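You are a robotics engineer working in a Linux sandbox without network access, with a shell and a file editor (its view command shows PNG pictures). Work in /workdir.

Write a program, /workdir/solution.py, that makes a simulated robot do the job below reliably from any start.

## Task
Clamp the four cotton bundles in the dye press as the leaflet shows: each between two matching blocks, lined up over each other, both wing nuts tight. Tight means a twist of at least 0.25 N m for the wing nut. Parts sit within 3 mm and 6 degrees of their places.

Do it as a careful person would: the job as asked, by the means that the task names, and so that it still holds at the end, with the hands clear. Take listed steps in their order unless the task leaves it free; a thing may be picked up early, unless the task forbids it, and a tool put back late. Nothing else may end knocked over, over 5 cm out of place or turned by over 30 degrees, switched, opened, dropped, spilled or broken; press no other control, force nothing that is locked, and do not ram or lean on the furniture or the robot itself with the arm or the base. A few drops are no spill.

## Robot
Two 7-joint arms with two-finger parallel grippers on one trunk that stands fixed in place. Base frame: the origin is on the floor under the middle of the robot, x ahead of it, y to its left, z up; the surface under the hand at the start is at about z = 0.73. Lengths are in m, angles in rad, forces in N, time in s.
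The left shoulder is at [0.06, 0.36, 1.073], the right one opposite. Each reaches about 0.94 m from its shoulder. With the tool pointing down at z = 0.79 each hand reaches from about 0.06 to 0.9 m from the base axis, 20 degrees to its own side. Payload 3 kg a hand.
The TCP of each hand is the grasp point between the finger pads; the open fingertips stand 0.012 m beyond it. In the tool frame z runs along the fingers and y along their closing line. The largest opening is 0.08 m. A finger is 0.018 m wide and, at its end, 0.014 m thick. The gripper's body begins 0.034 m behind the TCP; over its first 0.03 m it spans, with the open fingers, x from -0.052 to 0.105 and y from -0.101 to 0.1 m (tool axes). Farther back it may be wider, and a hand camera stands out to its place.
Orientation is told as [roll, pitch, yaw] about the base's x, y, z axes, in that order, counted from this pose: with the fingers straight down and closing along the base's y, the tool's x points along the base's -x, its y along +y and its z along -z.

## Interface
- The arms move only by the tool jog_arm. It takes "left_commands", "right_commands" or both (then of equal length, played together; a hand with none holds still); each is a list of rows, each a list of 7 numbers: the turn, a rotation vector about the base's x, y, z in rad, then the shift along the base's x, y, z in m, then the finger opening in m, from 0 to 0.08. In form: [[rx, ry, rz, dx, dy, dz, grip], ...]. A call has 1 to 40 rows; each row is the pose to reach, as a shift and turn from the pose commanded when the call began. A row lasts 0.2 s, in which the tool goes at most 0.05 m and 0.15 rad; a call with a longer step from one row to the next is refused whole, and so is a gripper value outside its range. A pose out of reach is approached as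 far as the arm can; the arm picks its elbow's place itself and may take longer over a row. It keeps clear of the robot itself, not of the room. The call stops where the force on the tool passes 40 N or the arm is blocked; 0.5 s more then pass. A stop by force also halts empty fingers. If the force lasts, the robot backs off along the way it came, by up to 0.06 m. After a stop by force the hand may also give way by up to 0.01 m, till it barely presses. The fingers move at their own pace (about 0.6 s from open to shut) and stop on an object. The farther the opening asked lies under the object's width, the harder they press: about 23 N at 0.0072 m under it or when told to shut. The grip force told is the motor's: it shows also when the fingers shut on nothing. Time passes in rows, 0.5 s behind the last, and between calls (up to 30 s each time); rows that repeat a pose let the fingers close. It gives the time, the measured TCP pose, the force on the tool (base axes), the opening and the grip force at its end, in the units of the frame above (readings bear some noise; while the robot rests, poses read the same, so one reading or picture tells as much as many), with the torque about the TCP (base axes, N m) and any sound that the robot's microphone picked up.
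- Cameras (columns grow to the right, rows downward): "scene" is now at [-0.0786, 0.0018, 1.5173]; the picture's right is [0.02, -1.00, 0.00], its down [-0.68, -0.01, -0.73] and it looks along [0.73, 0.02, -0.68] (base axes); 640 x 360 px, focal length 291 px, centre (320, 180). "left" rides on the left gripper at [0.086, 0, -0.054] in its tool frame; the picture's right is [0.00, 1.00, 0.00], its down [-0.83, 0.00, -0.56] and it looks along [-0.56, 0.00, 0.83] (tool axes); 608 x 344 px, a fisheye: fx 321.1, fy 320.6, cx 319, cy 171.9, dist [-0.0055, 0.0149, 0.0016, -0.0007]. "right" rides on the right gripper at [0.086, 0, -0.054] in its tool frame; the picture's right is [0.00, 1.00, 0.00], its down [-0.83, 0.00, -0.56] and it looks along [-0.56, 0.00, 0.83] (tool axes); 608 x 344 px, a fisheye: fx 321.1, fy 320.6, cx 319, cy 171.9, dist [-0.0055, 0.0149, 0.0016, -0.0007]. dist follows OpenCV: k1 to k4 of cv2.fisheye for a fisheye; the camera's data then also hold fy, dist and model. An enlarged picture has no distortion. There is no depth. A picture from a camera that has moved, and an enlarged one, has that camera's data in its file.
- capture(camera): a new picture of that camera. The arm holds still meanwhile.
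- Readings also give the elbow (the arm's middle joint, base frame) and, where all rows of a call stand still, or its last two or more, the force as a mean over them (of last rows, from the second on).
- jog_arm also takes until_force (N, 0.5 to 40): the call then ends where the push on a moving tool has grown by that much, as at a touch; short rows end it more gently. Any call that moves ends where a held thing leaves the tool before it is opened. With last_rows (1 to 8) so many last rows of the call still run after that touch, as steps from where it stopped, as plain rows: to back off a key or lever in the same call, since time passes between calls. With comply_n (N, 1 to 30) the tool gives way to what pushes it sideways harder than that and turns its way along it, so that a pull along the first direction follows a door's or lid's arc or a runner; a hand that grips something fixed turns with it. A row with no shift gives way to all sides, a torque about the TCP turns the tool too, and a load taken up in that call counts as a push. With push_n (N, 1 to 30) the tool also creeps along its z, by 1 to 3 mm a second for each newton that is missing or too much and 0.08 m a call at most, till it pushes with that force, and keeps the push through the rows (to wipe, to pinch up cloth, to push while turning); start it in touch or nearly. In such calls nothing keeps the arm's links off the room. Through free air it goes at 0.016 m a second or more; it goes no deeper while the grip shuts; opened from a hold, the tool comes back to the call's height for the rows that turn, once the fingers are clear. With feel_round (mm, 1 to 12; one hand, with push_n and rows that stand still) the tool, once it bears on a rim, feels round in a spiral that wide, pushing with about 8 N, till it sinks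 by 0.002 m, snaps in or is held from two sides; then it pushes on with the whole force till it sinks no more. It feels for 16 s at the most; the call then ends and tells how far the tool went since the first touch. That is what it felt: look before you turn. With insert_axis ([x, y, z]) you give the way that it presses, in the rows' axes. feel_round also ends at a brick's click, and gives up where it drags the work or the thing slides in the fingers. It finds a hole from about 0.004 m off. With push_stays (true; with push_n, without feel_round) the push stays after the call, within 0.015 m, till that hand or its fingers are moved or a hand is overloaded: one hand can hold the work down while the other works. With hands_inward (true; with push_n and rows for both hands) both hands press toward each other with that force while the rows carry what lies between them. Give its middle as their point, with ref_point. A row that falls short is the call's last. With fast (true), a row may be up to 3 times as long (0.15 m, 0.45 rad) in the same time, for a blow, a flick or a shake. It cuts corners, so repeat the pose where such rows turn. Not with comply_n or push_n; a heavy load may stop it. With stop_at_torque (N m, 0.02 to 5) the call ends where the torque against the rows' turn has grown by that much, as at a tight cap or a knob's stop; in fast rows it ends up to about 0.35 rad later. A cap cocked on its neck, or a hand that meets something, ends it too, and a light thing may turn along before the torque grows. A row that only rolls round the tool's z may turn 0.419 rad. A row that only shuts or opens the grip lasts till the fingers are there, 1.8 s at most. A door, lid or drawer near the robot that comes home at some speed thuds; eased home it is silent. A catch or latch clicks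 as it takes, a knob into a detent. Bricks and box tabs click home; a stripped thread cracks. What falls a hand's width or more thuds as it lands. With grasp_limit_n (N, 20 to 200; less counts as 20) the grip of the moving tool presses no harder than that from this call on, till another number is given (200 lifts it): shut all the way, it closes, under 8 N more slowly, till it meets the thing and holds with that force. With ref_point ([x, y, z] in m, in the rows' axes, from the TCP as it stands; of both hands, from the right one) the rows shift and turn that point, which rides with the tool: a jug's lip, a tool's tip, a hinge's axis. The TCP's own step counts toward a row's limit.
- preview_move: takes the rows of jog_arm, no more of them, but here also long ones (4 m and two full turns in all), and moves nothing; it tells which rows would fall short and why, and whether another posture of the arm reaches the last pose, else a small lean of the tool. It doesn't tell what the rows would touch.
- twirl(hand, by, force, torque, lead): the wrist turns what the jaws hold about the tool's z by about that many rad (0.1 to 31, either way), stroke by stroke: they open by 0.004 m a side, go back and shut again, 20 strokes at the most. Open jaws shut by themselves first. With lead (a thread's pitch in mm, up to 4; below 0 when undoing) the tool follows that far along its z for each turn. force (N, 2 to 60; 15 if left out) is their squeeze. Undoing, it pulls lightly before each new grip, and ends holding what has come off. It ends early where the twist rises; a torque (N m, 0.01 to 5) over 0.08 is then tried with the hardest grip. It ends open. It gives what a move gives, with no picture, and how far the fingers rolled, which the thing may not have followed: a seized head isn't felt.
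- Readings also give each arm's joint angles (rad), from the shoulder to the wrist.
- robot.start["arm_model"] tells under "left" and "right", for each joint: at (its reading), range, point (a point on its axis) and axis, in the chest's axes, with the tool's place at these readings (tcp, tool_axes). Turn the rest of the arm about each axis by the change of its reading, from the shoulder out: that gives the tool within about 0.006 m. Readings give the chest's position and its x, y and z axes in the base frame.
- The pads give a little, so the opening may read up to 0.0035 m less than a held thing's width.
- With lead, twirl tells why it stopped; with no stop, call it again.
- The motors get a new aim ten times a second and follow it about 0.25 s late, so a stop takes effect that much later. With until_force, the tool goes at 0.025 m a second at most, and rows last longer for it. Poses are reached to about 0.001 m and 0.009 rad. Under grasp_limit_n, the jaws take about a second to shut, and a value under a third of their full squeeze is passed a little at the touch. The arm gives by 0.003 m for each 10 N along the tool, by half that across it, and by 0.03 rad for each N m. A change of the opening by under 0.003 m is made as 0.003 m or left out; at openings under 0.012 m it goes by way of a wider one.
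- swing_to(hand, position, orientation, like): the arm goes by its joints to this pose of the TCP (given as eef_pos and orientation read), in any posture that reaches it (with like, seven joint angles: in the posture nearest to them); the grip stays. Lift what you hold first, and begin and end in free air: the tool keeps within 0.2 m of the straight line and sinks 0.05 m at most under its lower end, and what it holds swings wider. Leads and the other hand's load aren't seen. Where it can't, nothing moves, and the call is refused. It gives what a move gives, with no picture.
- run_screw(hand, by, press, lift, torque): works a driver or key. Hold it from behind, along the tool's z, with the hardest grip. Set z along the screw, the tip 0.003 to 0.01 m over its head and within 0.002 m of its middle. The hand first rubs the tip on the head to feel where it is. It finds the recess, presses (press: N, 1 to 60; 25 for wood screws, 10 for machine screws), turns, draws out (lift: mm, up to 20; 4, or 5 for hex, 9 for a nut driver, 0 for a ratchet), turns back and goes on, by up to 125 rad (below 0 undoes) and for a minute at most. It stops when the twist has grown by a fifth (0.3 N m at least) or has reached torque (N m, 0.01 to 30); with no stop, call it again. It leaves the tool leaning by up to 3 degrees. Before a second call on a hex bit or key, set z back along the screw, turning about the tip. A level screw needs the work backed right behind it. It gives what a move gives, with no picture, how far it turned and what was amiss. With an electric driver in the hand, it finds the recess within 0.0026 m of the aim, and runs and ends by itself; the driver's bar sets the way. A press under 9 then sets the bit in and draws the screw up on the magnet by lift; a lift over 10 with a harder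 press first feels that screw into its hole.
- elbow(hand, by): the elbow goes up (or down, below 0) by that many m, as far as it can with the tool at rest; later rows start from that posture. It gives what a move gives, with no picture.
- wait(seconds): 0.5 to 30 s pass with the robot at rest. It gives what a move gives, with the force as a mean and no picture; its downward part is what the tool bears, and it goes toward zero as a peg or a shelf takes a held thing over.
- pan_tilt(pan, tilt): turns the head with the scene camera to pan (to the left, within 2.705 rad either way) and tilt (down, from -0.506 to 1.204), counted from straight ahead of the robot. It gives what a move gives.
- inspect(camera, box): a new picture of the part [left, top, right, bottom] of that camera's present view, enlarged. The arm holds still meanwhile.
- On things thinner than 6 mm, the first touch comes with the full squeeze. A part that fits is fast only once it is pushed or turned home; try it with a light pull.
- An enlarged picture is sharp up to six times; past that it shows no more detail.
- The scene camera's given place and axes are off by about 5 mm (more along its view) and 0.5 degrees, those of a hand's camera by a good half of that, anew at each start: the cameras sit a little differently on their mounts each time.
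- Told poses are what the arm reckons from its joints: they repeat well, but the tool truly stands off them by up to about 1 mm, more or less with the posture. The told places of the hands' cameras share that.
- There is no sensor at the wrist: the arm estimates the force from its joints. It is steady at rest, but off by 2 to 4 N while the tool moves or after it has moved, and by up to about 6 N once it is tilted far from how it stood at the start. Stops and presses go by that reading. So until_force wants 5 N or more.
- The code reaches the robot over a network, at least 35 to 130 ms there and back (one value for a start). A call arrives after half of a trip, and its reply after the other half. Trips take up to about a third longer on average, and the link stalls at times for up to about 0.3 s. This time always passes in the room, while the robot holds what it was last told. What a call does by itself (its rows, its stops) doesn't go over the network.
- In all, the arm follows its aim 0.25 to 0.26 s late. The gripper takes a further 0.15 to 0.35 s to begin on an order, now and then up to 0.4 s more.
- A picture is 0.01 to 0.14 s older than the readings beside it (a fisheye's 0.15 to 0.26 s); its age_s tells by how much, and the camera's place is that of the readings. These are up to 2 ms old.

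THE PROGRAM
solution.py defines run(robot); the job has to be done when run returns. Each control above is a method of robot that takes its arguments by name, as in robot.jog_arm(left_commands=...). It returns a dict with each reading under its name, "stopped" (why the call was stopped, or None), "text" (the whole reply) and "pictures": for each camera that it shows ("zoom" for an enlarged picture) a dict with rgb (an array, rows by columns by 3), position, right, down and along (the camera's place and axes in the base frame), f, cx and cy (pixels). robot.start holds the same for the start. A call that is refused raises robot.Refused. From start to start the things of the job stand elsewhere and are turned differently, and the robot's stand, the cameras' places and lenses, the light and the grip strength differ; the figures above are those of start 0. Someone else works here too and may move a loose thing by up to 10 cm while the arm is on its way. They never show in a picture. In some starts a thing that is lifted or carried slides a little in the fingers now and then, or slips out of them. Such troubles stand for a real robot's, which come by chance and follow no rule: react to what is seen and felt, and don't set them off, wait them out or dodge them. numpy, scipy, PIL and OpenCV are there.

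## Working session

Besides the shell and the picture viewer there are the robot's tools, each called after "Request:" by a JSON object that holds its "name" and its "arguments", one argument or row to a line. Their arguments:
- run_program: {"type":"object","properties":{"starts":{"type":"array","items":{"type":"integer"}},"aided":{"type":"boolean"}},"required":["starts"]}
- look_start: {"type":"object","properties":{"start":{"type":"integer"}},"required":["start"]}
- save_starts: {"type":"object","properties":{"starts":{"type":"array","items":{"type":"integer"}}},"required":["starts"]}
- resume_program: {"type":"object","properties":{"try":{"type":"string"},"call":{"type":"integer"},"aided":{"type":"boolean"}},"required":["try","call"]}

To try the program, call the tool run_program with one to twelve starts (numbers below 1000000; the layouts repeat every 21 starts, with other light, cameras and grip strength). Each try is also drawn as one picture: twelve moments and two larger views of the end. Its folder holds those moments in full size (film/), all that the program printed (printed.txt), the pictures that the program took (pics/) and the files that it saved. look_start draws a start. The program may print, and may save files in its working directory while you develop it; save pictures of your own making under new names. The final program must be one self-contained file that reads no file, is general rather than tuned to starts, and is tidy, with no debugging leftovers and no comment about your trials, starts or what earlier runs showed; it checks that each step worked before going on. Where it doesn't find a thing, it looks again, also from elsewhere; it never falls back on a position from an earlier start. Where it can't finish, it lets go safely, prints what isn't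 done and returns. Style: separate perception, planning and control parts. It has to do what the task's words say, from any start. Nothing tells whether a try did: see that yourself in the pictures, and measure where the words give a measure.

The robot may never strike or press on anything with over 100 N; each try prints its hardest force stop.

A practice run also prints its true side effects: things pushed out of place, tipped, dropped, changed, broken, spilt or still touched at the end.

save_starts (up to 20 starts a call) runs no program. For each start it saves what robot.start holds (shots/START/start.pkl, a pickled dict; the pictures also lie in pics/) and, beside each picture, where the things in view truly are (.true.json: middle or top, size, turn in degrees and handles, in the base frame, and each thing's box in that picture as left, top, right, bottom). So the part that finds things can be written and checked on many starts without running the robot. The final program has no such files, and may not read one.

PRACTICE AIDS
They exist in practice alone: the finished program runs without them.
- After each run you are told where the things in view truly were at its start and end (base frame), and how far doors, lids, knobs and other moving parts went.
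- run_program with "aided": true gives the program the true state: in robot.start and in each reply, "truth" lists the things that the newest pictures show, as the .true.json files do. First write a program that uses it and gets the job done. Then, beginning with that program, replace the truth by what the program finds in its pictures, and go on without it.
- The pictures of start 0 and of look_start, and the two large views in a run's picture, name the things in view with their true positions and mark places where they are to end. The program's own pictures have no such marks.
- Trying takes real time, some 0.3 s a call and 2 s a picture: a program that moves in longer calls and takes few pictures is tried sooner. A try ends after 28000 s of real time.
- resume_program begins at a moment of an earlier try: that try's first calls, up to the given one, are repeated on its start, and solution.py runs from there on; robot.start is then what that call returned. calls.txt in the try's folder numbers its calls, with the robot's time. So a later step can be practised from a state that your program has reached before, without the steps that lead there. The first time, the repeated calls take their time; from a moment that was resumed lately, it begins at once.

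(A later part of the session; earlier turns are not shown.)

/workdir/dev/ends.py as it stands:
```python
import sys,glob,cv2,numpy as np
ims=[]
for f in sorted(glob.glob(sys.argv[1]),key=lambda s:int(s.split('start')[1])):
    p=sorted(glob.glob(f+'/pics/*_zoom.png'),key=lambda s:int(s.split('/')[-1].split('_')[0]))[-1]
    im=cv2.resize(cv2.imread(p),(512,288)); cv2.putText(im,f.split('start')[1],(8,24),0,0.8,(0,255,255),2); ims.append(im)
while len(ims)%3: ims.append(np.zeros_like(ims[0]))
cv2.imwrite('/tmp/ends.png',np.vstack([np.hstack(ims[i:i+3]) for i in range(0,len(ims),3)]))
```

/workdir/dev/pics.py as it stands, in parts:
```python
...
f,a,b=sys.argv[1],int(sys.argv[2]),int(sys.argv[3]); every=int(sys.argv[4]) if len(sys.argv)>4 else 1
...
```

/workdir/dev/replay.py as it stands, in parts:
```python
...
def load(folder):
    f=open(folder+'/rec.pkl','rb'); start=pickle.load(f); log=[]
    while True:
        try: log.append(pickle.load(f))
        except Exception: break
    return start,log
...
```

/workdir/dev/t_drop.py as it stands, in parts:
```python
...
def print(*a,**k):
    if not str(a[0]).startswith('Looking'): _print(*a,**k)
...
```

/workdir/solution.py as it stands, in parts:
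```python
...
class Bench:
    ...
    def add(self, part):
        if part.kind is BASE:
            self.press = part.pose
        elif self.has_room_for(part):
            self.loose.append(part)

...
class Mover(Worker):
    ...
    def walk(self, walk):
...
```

```bash
cd /workdir; ls runs/086_start3003 runs/086_start3003/film; ls runs/086_start3003/pics | tail -4; cat dev/judge.py; python3 dev/ends.py 'runs/086*'
```

```text
runs/086_start3003:
calls.txt
film
film.png
pics
printed.txt
solution.py

runs/086_start3003/film:
00_0s.png
01_31s.png
02_91s.png
03_133s.png
04_214s.png
05_299s.png
06_468s.png
07_648s.png
08_802s.png
09_937s.png
10_1156s.png
11_1350s.png
832_zoom.json
832_zoom.png
845_zoom.json
845_zoom.png
"""judge aided dev runs from the recorded truth; lists moves of stacked parts too"""
import sys,glob,pickle,numpy as np
def recs(folder):
    f=open(folder+'/rec.pkl','rb'); yield 0,pickle.load(f); n=0
    while True:
        try: r=pickle.load(f)
        except Exception: return
        n+=1
        if not isinstance(r[2],str): yield n,r[2]
def things(t): return t['things'] if isinstance(t,dict) else t
def centre(t):
    c=np.array(t['centre'],float); a=np.radians(t.get('yaw') or 0)
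    return c-0.0039*np.array([-np.sin(a),np.cos(a),0])*(t['name']=='triangle block')
PL={'triangle block':([(-.042,.767),(-.042,.8)],120),'hexagon block':([(.042,.767),(.042,.8)],60),'round block':([(-.042,.8215),(-.042,.8545)],0),
    'square block':([(.042,.8215),(.042,.8545)],90),'cotton bundle':([(x,z) for x in (-.042,.042) for z in (.784,.838)],90),'middle board':([(0,.813)],360),'clamp bar':([(0,.868)],180),
    'thick washer':([(-.108,.879),(.108,.879)],0)}
def errors(T,press):
    a=np.radians(press['yaw']); R=np.array([[np.cos(a),np.sin(a)],[-np.sin(a),np.cos(a)]]); out={}
    for t in T:
        if t['name'] not in PL or 'centre' not in t: continue
        ps,sym=PL[t['name']]; c=centre(t); l=np.r_[R@(c-press['centre'])[:2],c[2]]
        k=min(ps,key=lambda p:np.linalg.norm(l-(p[0],0,p[1]))); e=(l-(k[0],0,k[1]))*1000
        d=(((t.get('yaw') or 0)-press['yaw']+sym/2)%sym-sym/2) if sym else 0
        key=(t['name'],k)
        if key not in out or np.linalg.norm(e)<np.linalg.norm(out[key][0]): out[key]=(e,d)
    return out
for folder in sorted(sum((glob.glob(a) for a in sys.argv[1:]),[])):
    press=None; last={}; moves=[]
    for n,r in recs(folder):
        if not r.get('truth'): continue
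        T=things(r['truth']); press=next((t for t in T if t['name']=='press base'),None)
        if not press: continue
        E=errors(T,press)
        for k,(e,d) in E.items():
            if k in last and np.linalg.norm(last[k][0])<2.5 and np.linalg.norm((e-last[k][0])[:2])>2.1 and abs(e[2])<3: moves.append(f'{n} {k[0]} {k[1]} {np.round(e-last[k][0])}')
        last.update(E)
    w=max(last,key=lambda k:np.linalg.norm(last[k][0]))
    print(folder,len(last),'worst %.1f mm'%np.linalg.norm(last[w][0]),w,'turn %.0f'%max(abs(d) for e,d in last.values()),*moves,sep=' | ')
```

View /tmp/ends.png

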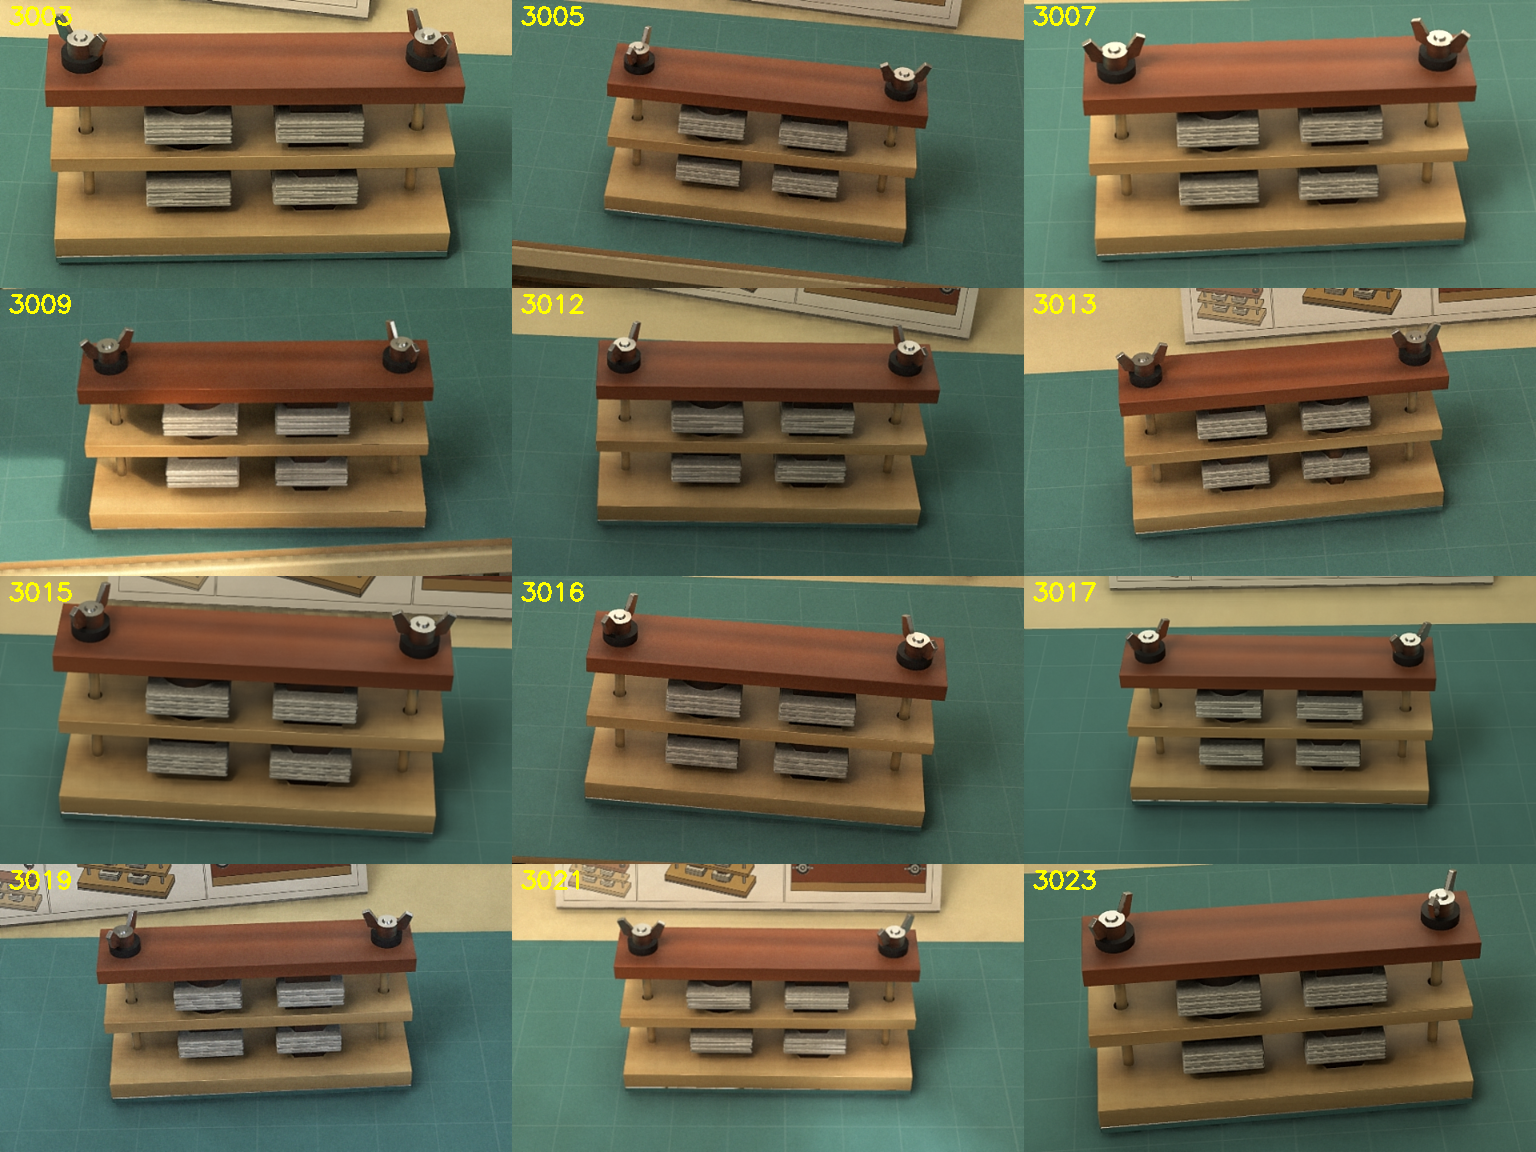

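```bash
cd /workdir && cat > dev/told.py <<'E'
"""errors from the told end positions: per line start, then x y yaw of base, board, bar, tri, tri, bun, hex, hex, bun, rnd, rnd, bun, sq, sq, bun, washer"""
import sys,numpy as np
N='board bar tri tri bun hex hex bun rnd rnd bun sq sq bun wash'.split()
X=dict(board=[0],bar=[0],tri=[-42],rnd=[-42],hex=[42],sq=[42],bun=[-42,42],wash=[-108,108]); Y=dict(board=360,bar=180,tri=120,hex=60,sq=90,bun=90)
for l in sys.stdin:
    v=np.array(l.split(),float); P=v[1:].reshape(-1,3); a=np.radians(P[0,2]); R=np.array([[np.cos(a),np.sin(a)],[-np.sin(a),np.cos(a)]]); E=[]
    for n,(x,y,t) in zip(N,P[1:]):
        c=np.array([x,y])-3.9*(n=='tri')*np.array([-np.sin(np.radians(t)),np.cos(np.radians(t))]); q=R@(c-P[0,:2])
        E.append((min(np.hypot(q[0]-k,q[1]) for k in X[n]),abs((t-P[0,2]+Y[n]/2)%Y[n]-Y[n]/2) if n in Y else 0,n))
    print(int(v[0]),len(E),'worst %.1f mm (%s), %d deg'%(max(E)[0],max(E)[2],max(e[1] for e in E)))
E
python3 dev/told.py <<'E'
3003 729 -17 -87 730 -16 -87 730 -16 -87 732 26 -86 726 29 33 732 -58 -87 732 -58 -86 731 -58 -87 733 -58 -87 728 25 0 728 26 0 727 25 -87 732 -58 3 732 -58 -87 728 25 -87 736 -125 0
3005 732 -3 -91 732 -3 -90 733 -2 -91 737 39 -91 737 39 -90 733 40 -91 731 -43 -91 731 -44 -90 731 -44 -91 732 39 0 732 40 0 731 -45 -91 731 -44 -1 731 -44 -1 732 40 -91 733 105 0
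3007 715 -29 -88 715 -28 -88 715 -29 -88 717 13 -87 712 10 152 717 -71 -88 717 -70 -88 716 -70 -88 714 13 -88 714 14 0 713 13 0 713 13 -88 717 -70 2 716 -70 2 717 -71 -88 711 79 0
3009 716 -32 -94 717 -32 -94 717 -32 -93 724 10 -93 724 10 -93 719 11 -93 714 -72 -94 714 -73 -94 715 -74 -94 720 11 0 720 11 0 714 -74 -93 715 -73 -3 714 -73 -93 719 10 -93 710 -139 0
3012 717 -28 -86 718 -28 -86 719 -29 -86 719 14 -87 713 17 33 722 -70 -86 721 -70 -86 721 -70 -86 721 -71 -86 715 13 0 716 14 0 715 14 -86 720 -70 3 722 -70 -86 714 15 -86 711 80 0
3013 744 -28 93 745 -27 93 744 -29 93 748 -72 -148 748 -73 -147 743 14 -87 743 14 -27 743 14 -87 743 15 -88 747 -69 0 747 -68 0 747 -70 -88 743 15 2 743 14 3 747 -70 -87 739 79 0
3015 709 -29 -93 710 -29 -93 710 -29 -93 716 12 -93 715 12 -93 707 -72 -93 707 -71 -92 708 -71 -92 711 13 -92 711 13 0 711 13 0 711 13 -93 708 -71 -3 707 -71 -3 708 -72 -93 704 -137 0
3016 705 -46 -93 706 -46 -93 706 -47 -93 711 -5 -93 711 -3 -93 708 -5 -93 703 -87 -92 704 -88 -92 707 -4 -93 707 -4 0 709 -3 0 703 -88 -93 704 -87 -2 705 -87 -3 704 -87 -93 711 62 0
3017 733 4 -92 734 4 -92 734 5 -92 740 46 -93 735 50 27 732 -38 -92 732 -38 -92 732 -38 -92 736 46 -92 735 45 0 736 46 0 735 46 -92 732 -38 -2 732 -39 -2 732 -39 -92 738 112 0
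3019 734 1 -89 735 1 -89 735 1 -89 738 43 -90 739 42 -89 736 -41 -89 735 -41 -89 735 -41 -88 735 -43 -89 734 43 0 735 42 0 735 43 -89 735 -41 0 735 -41 -89 734 43 -90 734 109 0
3021 732 1 -91 732 1 -91 733 2 -91 738 42 -91 733 46 29 732 -42 -91 733 -40 -91 732 -41 -91 732 -42 -91 734 43 0 733 43 0 734 43 -91 732 -41 -1 732 -41 -1 733 43 -91 731 -107 0
3023 704 -45 -89 704 -45 -88 705 -46 -89 708 -4 -89 702 -7 152 706 -88 -89 705 -87 -88 705 -87 -88 703 -3 -88 703 -2 0 703 -4 0 704 -4 -89 705 -87 2 705 -86 -88 705 -87 -88 702 62 0
E
cat dev/pics.py dev/callof.py; cat src/40_control.py
```

```text
3003 15 worst 2.0 mm (bun), 1 deg
3005 15 worst 2.0 mm (hex), 1 deg
3007 15 worst 1.1 mm (rnd), 1 deg
3009 15 worst 2.1 mm (sq), 1 deg
3012 15 worst 2.2 mm (bar), 1 deg
3013 15 worst 2.1 mm (rnd), 1 deg
3015 15 worst 1.6 mm (bun), 1 deg
3016 15 worst 2.4 mm (sq), 1 deg
3017 15 worst 2.4 mm (tri), 1 deg
3019 15 worst 2.1 mm (tri), 1 deg
3021 15 worst 2.2 mm (tri), 0 deg
3023 15 worst 1.6 mm (bun), 1 deg
"""python3 dev/pics.py folder first last [every] -> /tmp/pics.png"""
import sys,glob,cv2,numpy as np
f,a,b=sys.argv[1],int(sys.argv[2]),int(sys.argv[3]); every=int(sys.argv[4]) if len(sys.argv)>4 else 1
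N=lambda s:int(s.split('/')[-1].split('_')[0])
ps=[p for p in sorted(glob.glob(f+'/pics/*.png'),key=N) if a<=N(p)<=b][::every]
cols=int(np.ceil(np.sqrt(len(ps)*1.4))); s=1500//cols; ims=[]
for p in ps:
    im=cv2.imread(p); k=s/max(im.shape[:2]); im=cv2.resize(im,None,fx=k,fy=k,interpolation=cv2.INTER_AREA); t=np.zeros((s,s,3),np.uint8); t[:min(s,im.shape[0]),:min(s,im.shape[1])]=im[:s,:s]
    cv2.putText(t,str(N(p)),(3,14),0,0.5,(0,255,255),1,cv2.LINE_AA); ims.append(t)
while len(ims)%cols: ims.append(np.zeros_like(ims[0]))
cv2.imwrite('/tmp/pics.png',np.vstack([np.hstack(ims[i:i+cols]) for i in range(0,len(ims),cols)]))
"""python3 dev/callof.py folder pic... -> call numbers"""
import sys,glob
N=lambda s:int(s.split('/')[-1].split('_')[0])
ps=[N(p) for p in sorted(glob.glob(sys.argv[1]+'/pics/*zoom.png'),key=N)]
L=open(sys.argv[1]+'/calls.txt').read().split('\n'); ins=[i for i,l in enumerate(L) if l.endswith('inspect')]
for a in sys.argv[2:]:
    i=ins[ps.index(int(a))]; print(a,' | '.join(L[i:i+9]))
# ======================================================================================
# Control
# ======================================================================================

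STIFFNESS = 1700  # of the arm along the tool, N/m


class Link:
    """The robot and its latest readings."""

    def __init__(self, robot):
        self.robot = robot
        self.readings, self.moved = dict(robot.start), False
        self.offsets = {hand: np.zeros(3) for hand in HANDS}  # from the told to the true tool position

    def call(self, name, **arguments):
        try:
            reply = getattr(self.robot, name)(**arguments)
        except self.robot.Refused as refusal:
            raise Trouble(f"{name} was refused: {refusal}") from refusal
        self.readings.update(reply)
        self.moved = name == "jog_arm"
        return reply

    def come_to_rest(self):
        """Pictures are older than the readings beside them, so the arm has to have stood for a while."""
        if self.moved:
            self.call("wait", seconds=0.6)

    def tool(self, hand):
        turn = Rotation.from_euler("xyz", self.readings[hand + "_orientation"]).as_rotvec()
        return pose(self.readings[hand + "_eef_pos"] + self.offsets[hand], turn=turn) @ DOWN

    def width(self, hand):
        return self.readings[hand + "_grip_width"]


class Arm:
    """One arm. Rows count from the commanded pose, so that pose is kept here as the aim."""

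    def __init__(self, link, hand):
        self.link, self.hand = link, hand
        self.aim = link.tool(hand)
        self.opening = min(MAX_OPENING, link.width(hand))
        self.load = None  # the part in the fingers, with its pose in the tool's frame

    @property
    def aim(self):
        return pose(self.link.offsets[self.hand]) @ self._commanded

    @aim.setter
    def aim(self, frame):
        self._commanded = pose(-self.link.offsets[self.hand]) @ frame

    @property
    def tool(self):
        return self.link.tool(self.hand)

    @property
    def width(self):
        return self.link.width(self.hand)

    @property
    def torque(self):
        return self.link.readings[self.hand + "_ft_torque"][2]

    @property
    def is_holding(self):
        return self.opening == 0 and self.width > 0.003

    @property
    def elbow_is_aside(self):
        return abs(self.link.readings[self.hand + "_joint angles"][2]) > 0.6

    def jog(self, rows, **options):
        rows = [[float(value) for value in (*row, self.opening)] for row in rows]
        return self.link.call("jog_arm", **{self.hand + "_commands": rows}, **options)["stopped"]

    def follow(self, poses, **options):
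        """Go through the poses; gives why the arm stopped short, or None."""
        while poses:
            rows, start = [], self.aim
            for frame in poses[:40]:
                turn = turn_of(frame @ inv(start))
                if norm(turn) > 2.95:
                    break
                rows.append(np.r_[turn, frame[:3, 3] - start[:3, 3]])
            stopped = self.jog(rows, **options)
            self.aim, poses = poses[len(rows) - 1], poses[len(rows):]
            miss = inv(self.aim) @ self.tool
            if stopped or norm(miss[:3, 3]) > 0.008 or norm(turn_of(miss)) > 0.06:
                self.aim = self.tool
                if stopped and "row's line" in stopped and norm(rows[-1][:3]) < 0.01:
                    line = unit(rows[-1][3:])
                    self.aim = pose(line * (line @ (self.tool[:3, 3] - start[:3, 3]))) @ start
                return stopped or "the arm fell short of its aim"
        return None

    def move(self, *targets, step=0.045, turn_step=0.14, **options):
        """Go through free air and come to rest."""
        stopped = self.follow(between(self.hand, [self.aim, *targets], step, turn_step) + [targets[-1]], **options)
        if stopped:
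            raise Trouble(stopped)

    def park(self):
        """Go out of the way, and there raise the elbow, which drifts aside as the arm works."""
        goal = parking(self.hand)
        if norm(self.aim - goal) < 0.03:
            return
        try:
            self.move(at_height(self.aim, max(self.aim[2, 3], OVER_RODS)), goal)
        except Trouble:  # a joint may be at its end; from high enough the arm can swing there
            self.move(at_height(self.aim, OVER_RODS + 0.06))
        self.link.call("swing_to", hand=self.hand, position=(goal[:3, 3] - self.link.offsets[self.hand]).tolist(),
                       orientation=[0.0, 0.0, float(yaw_of(goal @ DOWN))], like=list(PARKED_JOINTS))
        self.aim = goal
        self.steady()

    def steady(self):
        """In free air: bring the reckoned aim to the measured pose, or toward it if noise may be the cause."""
        miss = np.r_[(self.tool - self.aim)[:3, 3], turn_of(self.tool @ inv(self.aim))]
        self.aim = moved(self.aim, miss * (1 if norm(miss[:3]) > 0.001 else 0.25))

    def feel(self, target, force=7.0, creep=0.004):
        """Go straight to the target, the last bit slowly; gives whether it touched on the way."""
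        way = target[:3, 3] - self.aim[:3, 3]
        poses = between(self.hand, [self.aim, pose(-min(creep, norm(way)) * unit(way)) @ target], 0.005, 0.05)
        poses += [pose(-left * unit(way)) @ target for left in np.arange(0, min(creep, norm(way)), 0.001)[::-1]]
        stopped = self.follow(poses, until_force=force)
        if stopped and "force" not in stopped:
            raise Trouble(stopped)
        return bool(stopped)

    def turn(self, angle, centre=None, push=0.0):
        """Turn about the upright line through the centre, or fast about the tool's own, pushing down meanwhile."""
        if abs(angle) > 3.15:
            angle /= 2
            self.turn(angle, centre, push)
        count = 1 + int(abs(angle) / (0.4 if centre is None and not push else 0.14))
        start, centre = self.aim, self.aim[:3, 3] if centre is None else centre
        rows = [np.r_[0, 0, share, (swung(start, centre, share) - start)[:3, 3]]
                for share in np.r_[np.linspace(0, angle, count + 1)[1:], angle, angle]]
        stopped = self.jog(rows, **({"push_n": push} if push else {}))
        self.aim = self.tool if stopped else swung(start, centre, angle)
        if stopped:
            raise Trouble(stopped)
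        if push:
            rest = at_height(self.aim, self.tool[2, 3])
            self.aim = raised(rest, -push / STIFFNESS)
            self.move(rest)

    def wind(self, angle, torque):
        """Shut the fingers, turn clockwise and open them, all in one go; gives whether the torque stopped the turn."""
        rows = [[0, 0, -float(share), 0, 0, 0, 0] for share in np.linspace(0, angle, 2 + int(angle / 0.41))]
        rows.append([*rows[-1][:6], self.opening])
        reply = self.link.call("jog_arm", **{self.hand + "_commands": rows}, stop_at_torque=torque, fast=True)
        if not reply["stopped"]:
            self.aim = swung(self.aim, self.aim[:3, 3], -angle)
            return False
        self.aim = self.tool
        self.grip(self.opening)
        if "torque" not in reply["stopped"]:
            raise Trouble(reply["stopped"])
        return True

    def grip(self, opening):
        self.opening = float(np.clip(opening, 0, MAX_OPENING))
        self.jog([np.zeros(6)])

    def seize(self, width, name):
        self.grip(0)
        log("width", self.width - width)
        if not max(0.003, width - 0.006) < self.width < width + 0.002:
            raise Trouble(f"the {name} isn't between the fingers")

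    def release(self, opening, rise):
        self.grip(opening)
        self.load = None
        self.move(raised(self.aim, rise), step=0.02)
```

```bash
cd /workdir && cat > dev/scenes.py <<'E'
"""numbers of the wide scene zooms (surveys) of a final-build try"""
import sys,glob,json
N=lambda s:int(s.split('/')[-1].split('_')[0])
for f in sys.argv[1:]:
    J=[(N(p),json.load(open(p))) for p in sorted(glob.glob(f+'/pics/*zoom.json'),key=N)]
    print(f,[n for n,j in J if j['position'][2]>1.4 and j['f']<800])
E
python3 dev/scenes.py runs/086_start3016 runs/086_start3005 || cat runs/086_start3003/pics/845_zoom.json
```

```text
runs/086_start3016 [7, 8, 35, 153, 333, 444, 524, 556]
runs/086_start3005 [7, 8, 35, 57, 196, 231, 275, 303, 471, 516, 679, 812, 890]
```

```bash
cd /workdir && python3 dev/pics.py runs/086_start3016 420 452 && python3 -c "
import cv2; im=cv2.imread('/tmp/pics.png'); cv2.imwrite('/tmp/a.png',cv2.resize(im,None,fx=.75,fy=.75,interpolation=cv2.INTER_AREA))"; python3 dev/pics.py runs/086_start3005 196 231 && python3 -c "
import cv2; im=cv2.imread('/tmp/pics.png'); cv2.imwrite('/tmp/b.png',cv2.resize(im,None,fx=.75,fy=.75,interpolation=cv2.INTER_AREA))"
```

```text
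(no output)
```

View /tmp/a.png

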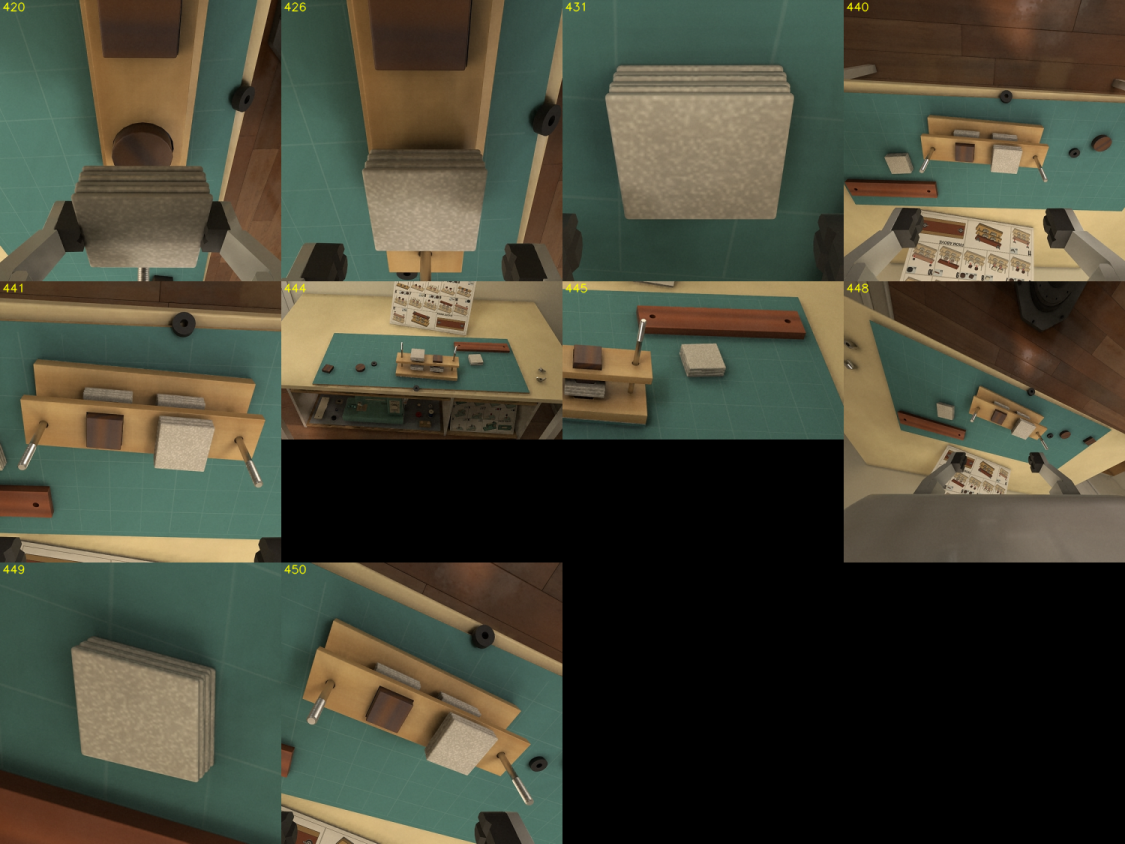

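View /tmp/b.png

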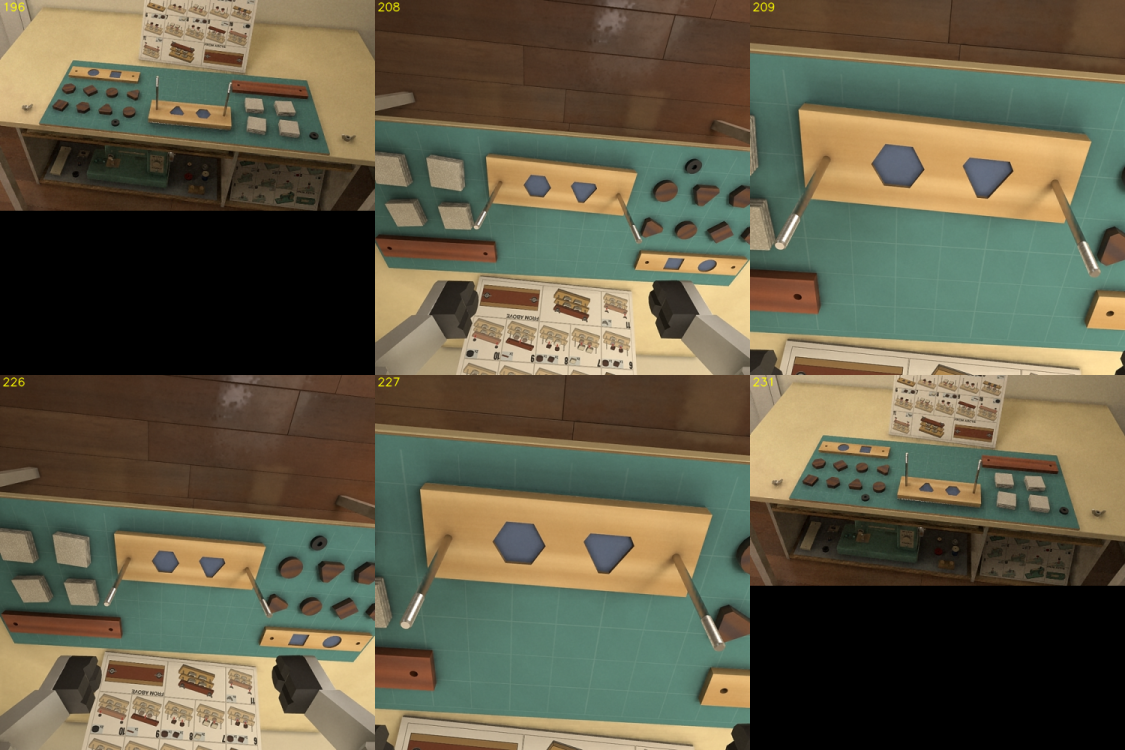

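```bash
cd /workdir && python3 -c "
import cv2,numpy as np
ims=[cv2.resize(cv2.imread('runs/086_start3016/pics/%03d_zoom.png'%n)[100:270,50:620],None,fx=1.3,fy=1.3,interpolation=cv2.INTER_CUBIC) for n in (7,153,333,444)]
cv2.imwrite('/tmp/a.png',np.vstack([np.hstack(ims[:2]),np.hstack(ims[2:])]))"; grep -n "" runs/086_start3005/calls.txt | sed -n 150,192p | cut -d: -f2 | paste -s -d'|'
```

```text
150 284.2 s jog_arm|151 285.5 s jog_arm|152 290.5 s jog_arm|153 291.9 s jog_arm|154 293.0 s wait|155 295.4 s jog_arm|156 301.0 s jog_arm|157 301.9 s jog_arm|158 302.9 s swing_to|159 306.9 s jog_arm|160 308.1 s wait|161 308.1 s inspect|162 331.1 s inspect|163 334.9 s jog_arm|164 335.7 s swing_to|165 335.7 s inspect|166 341.9 s jog_arm|167 343.2 s jog_arm|168 344.4 s jog_arm|169 345.7 s jog_arm|170 347.5 s jog_arm|171 348.8 s jog_arm|172 351.0 s jog_arm|173 352.6 s jog_arm|174 354.7 s jog_arm|175 355.9 s wait|176 355.9 s inspect|177 356.1 s inspect|178 359.9 s jog_arm|179 360.9 s swing_to|180 365.3 s jog_arm|181 366.9 s jog_arm|182 368.2 s jog_arm|183 369.6 s jog_arm|184 371.1 s jog_arm|185 372.5 s jog_arm|186 374.9 s jog_arm|187 376.4 s jog_arm|188 377.6 s wait|189 381.3 s jog_arm|190 382.1 s swing_to|191 386.1 s jog_arm|192 387.2 s wait
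```

View /tmp/a.png

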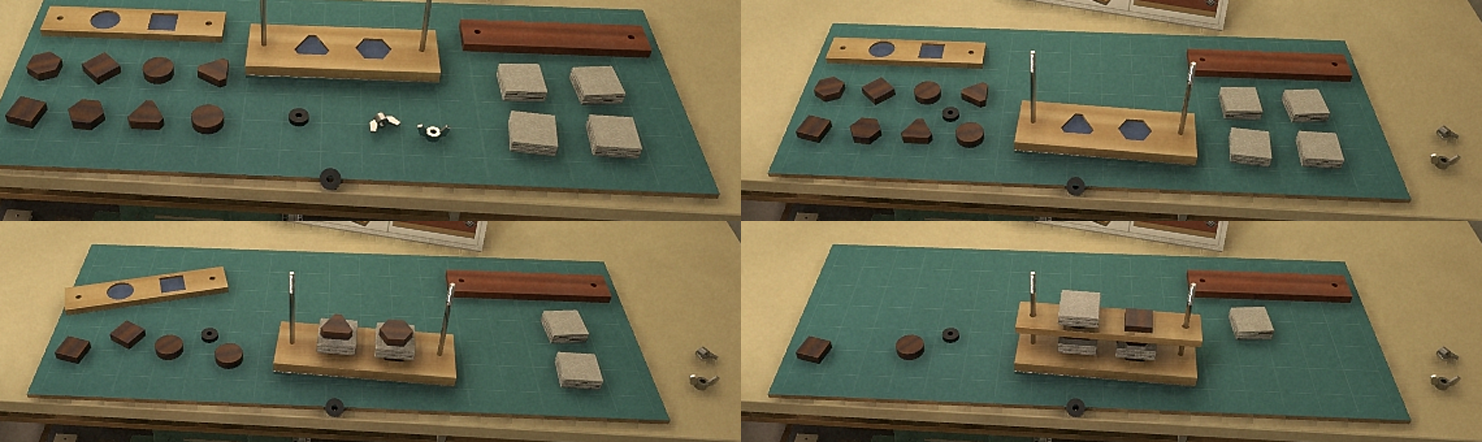

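```bash
cd /workdir && cmp solution.py dev/final_v4.py && python3 - <<'E'
import ast,re
s=open('solution.py').read(); t=ast.parse(s)
names=set()
for n in ast.walk(t):
    if isinstance(n,(ast.FunctionDef,ast.ClassDef)): names.add(n.name)
    elif isinstance(n,ast.Name) and isinstance(n.ctx,ast.Store): names.add(n.id)
    elif isinstance(n,ast.Attribute) and isinstance(n.ctx,ast.Store): names.add(n.attr)
    elif isinstance(n,ast.alias): names.add(n.asname or n.name)
print('once:',[n for n in names if len(re.findall(r'\b'+n+r'\b',s))<2])
for f in ast.walk(t):
    if isinstance(f,ast.FunctionDef):
        loads={n.id for n in ast.walk(f) if isinstance(n,ast.Name) and isinstance(n.ctx,ast.Load)}
        st={n.id for n in ast.walk(f) if isinstance(n,ast.Name) and isinstance(n.ctx,ast.Store)}|{a.arg for a in f.args.args}
        u=st-loads-{'_','self'}
        if u: print('unused in',f.name,u)
E
grep -n -i -E "open\(|pickle|truth|trial|\btry [0-9]|start [0-9]|debug|TODO|earlier run|imread|imwrite|traceback" solution.py; grep -n "print(" solution.py
```

```text
once: []
446:    def footprint(self):
2655:            print(f"Looking again: {trouble}")
2668:        print(f"Not done: {', '.join(undone)}.")
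2670:        print("Done: the bundles are clamped and both wing nuts are tight.")
```

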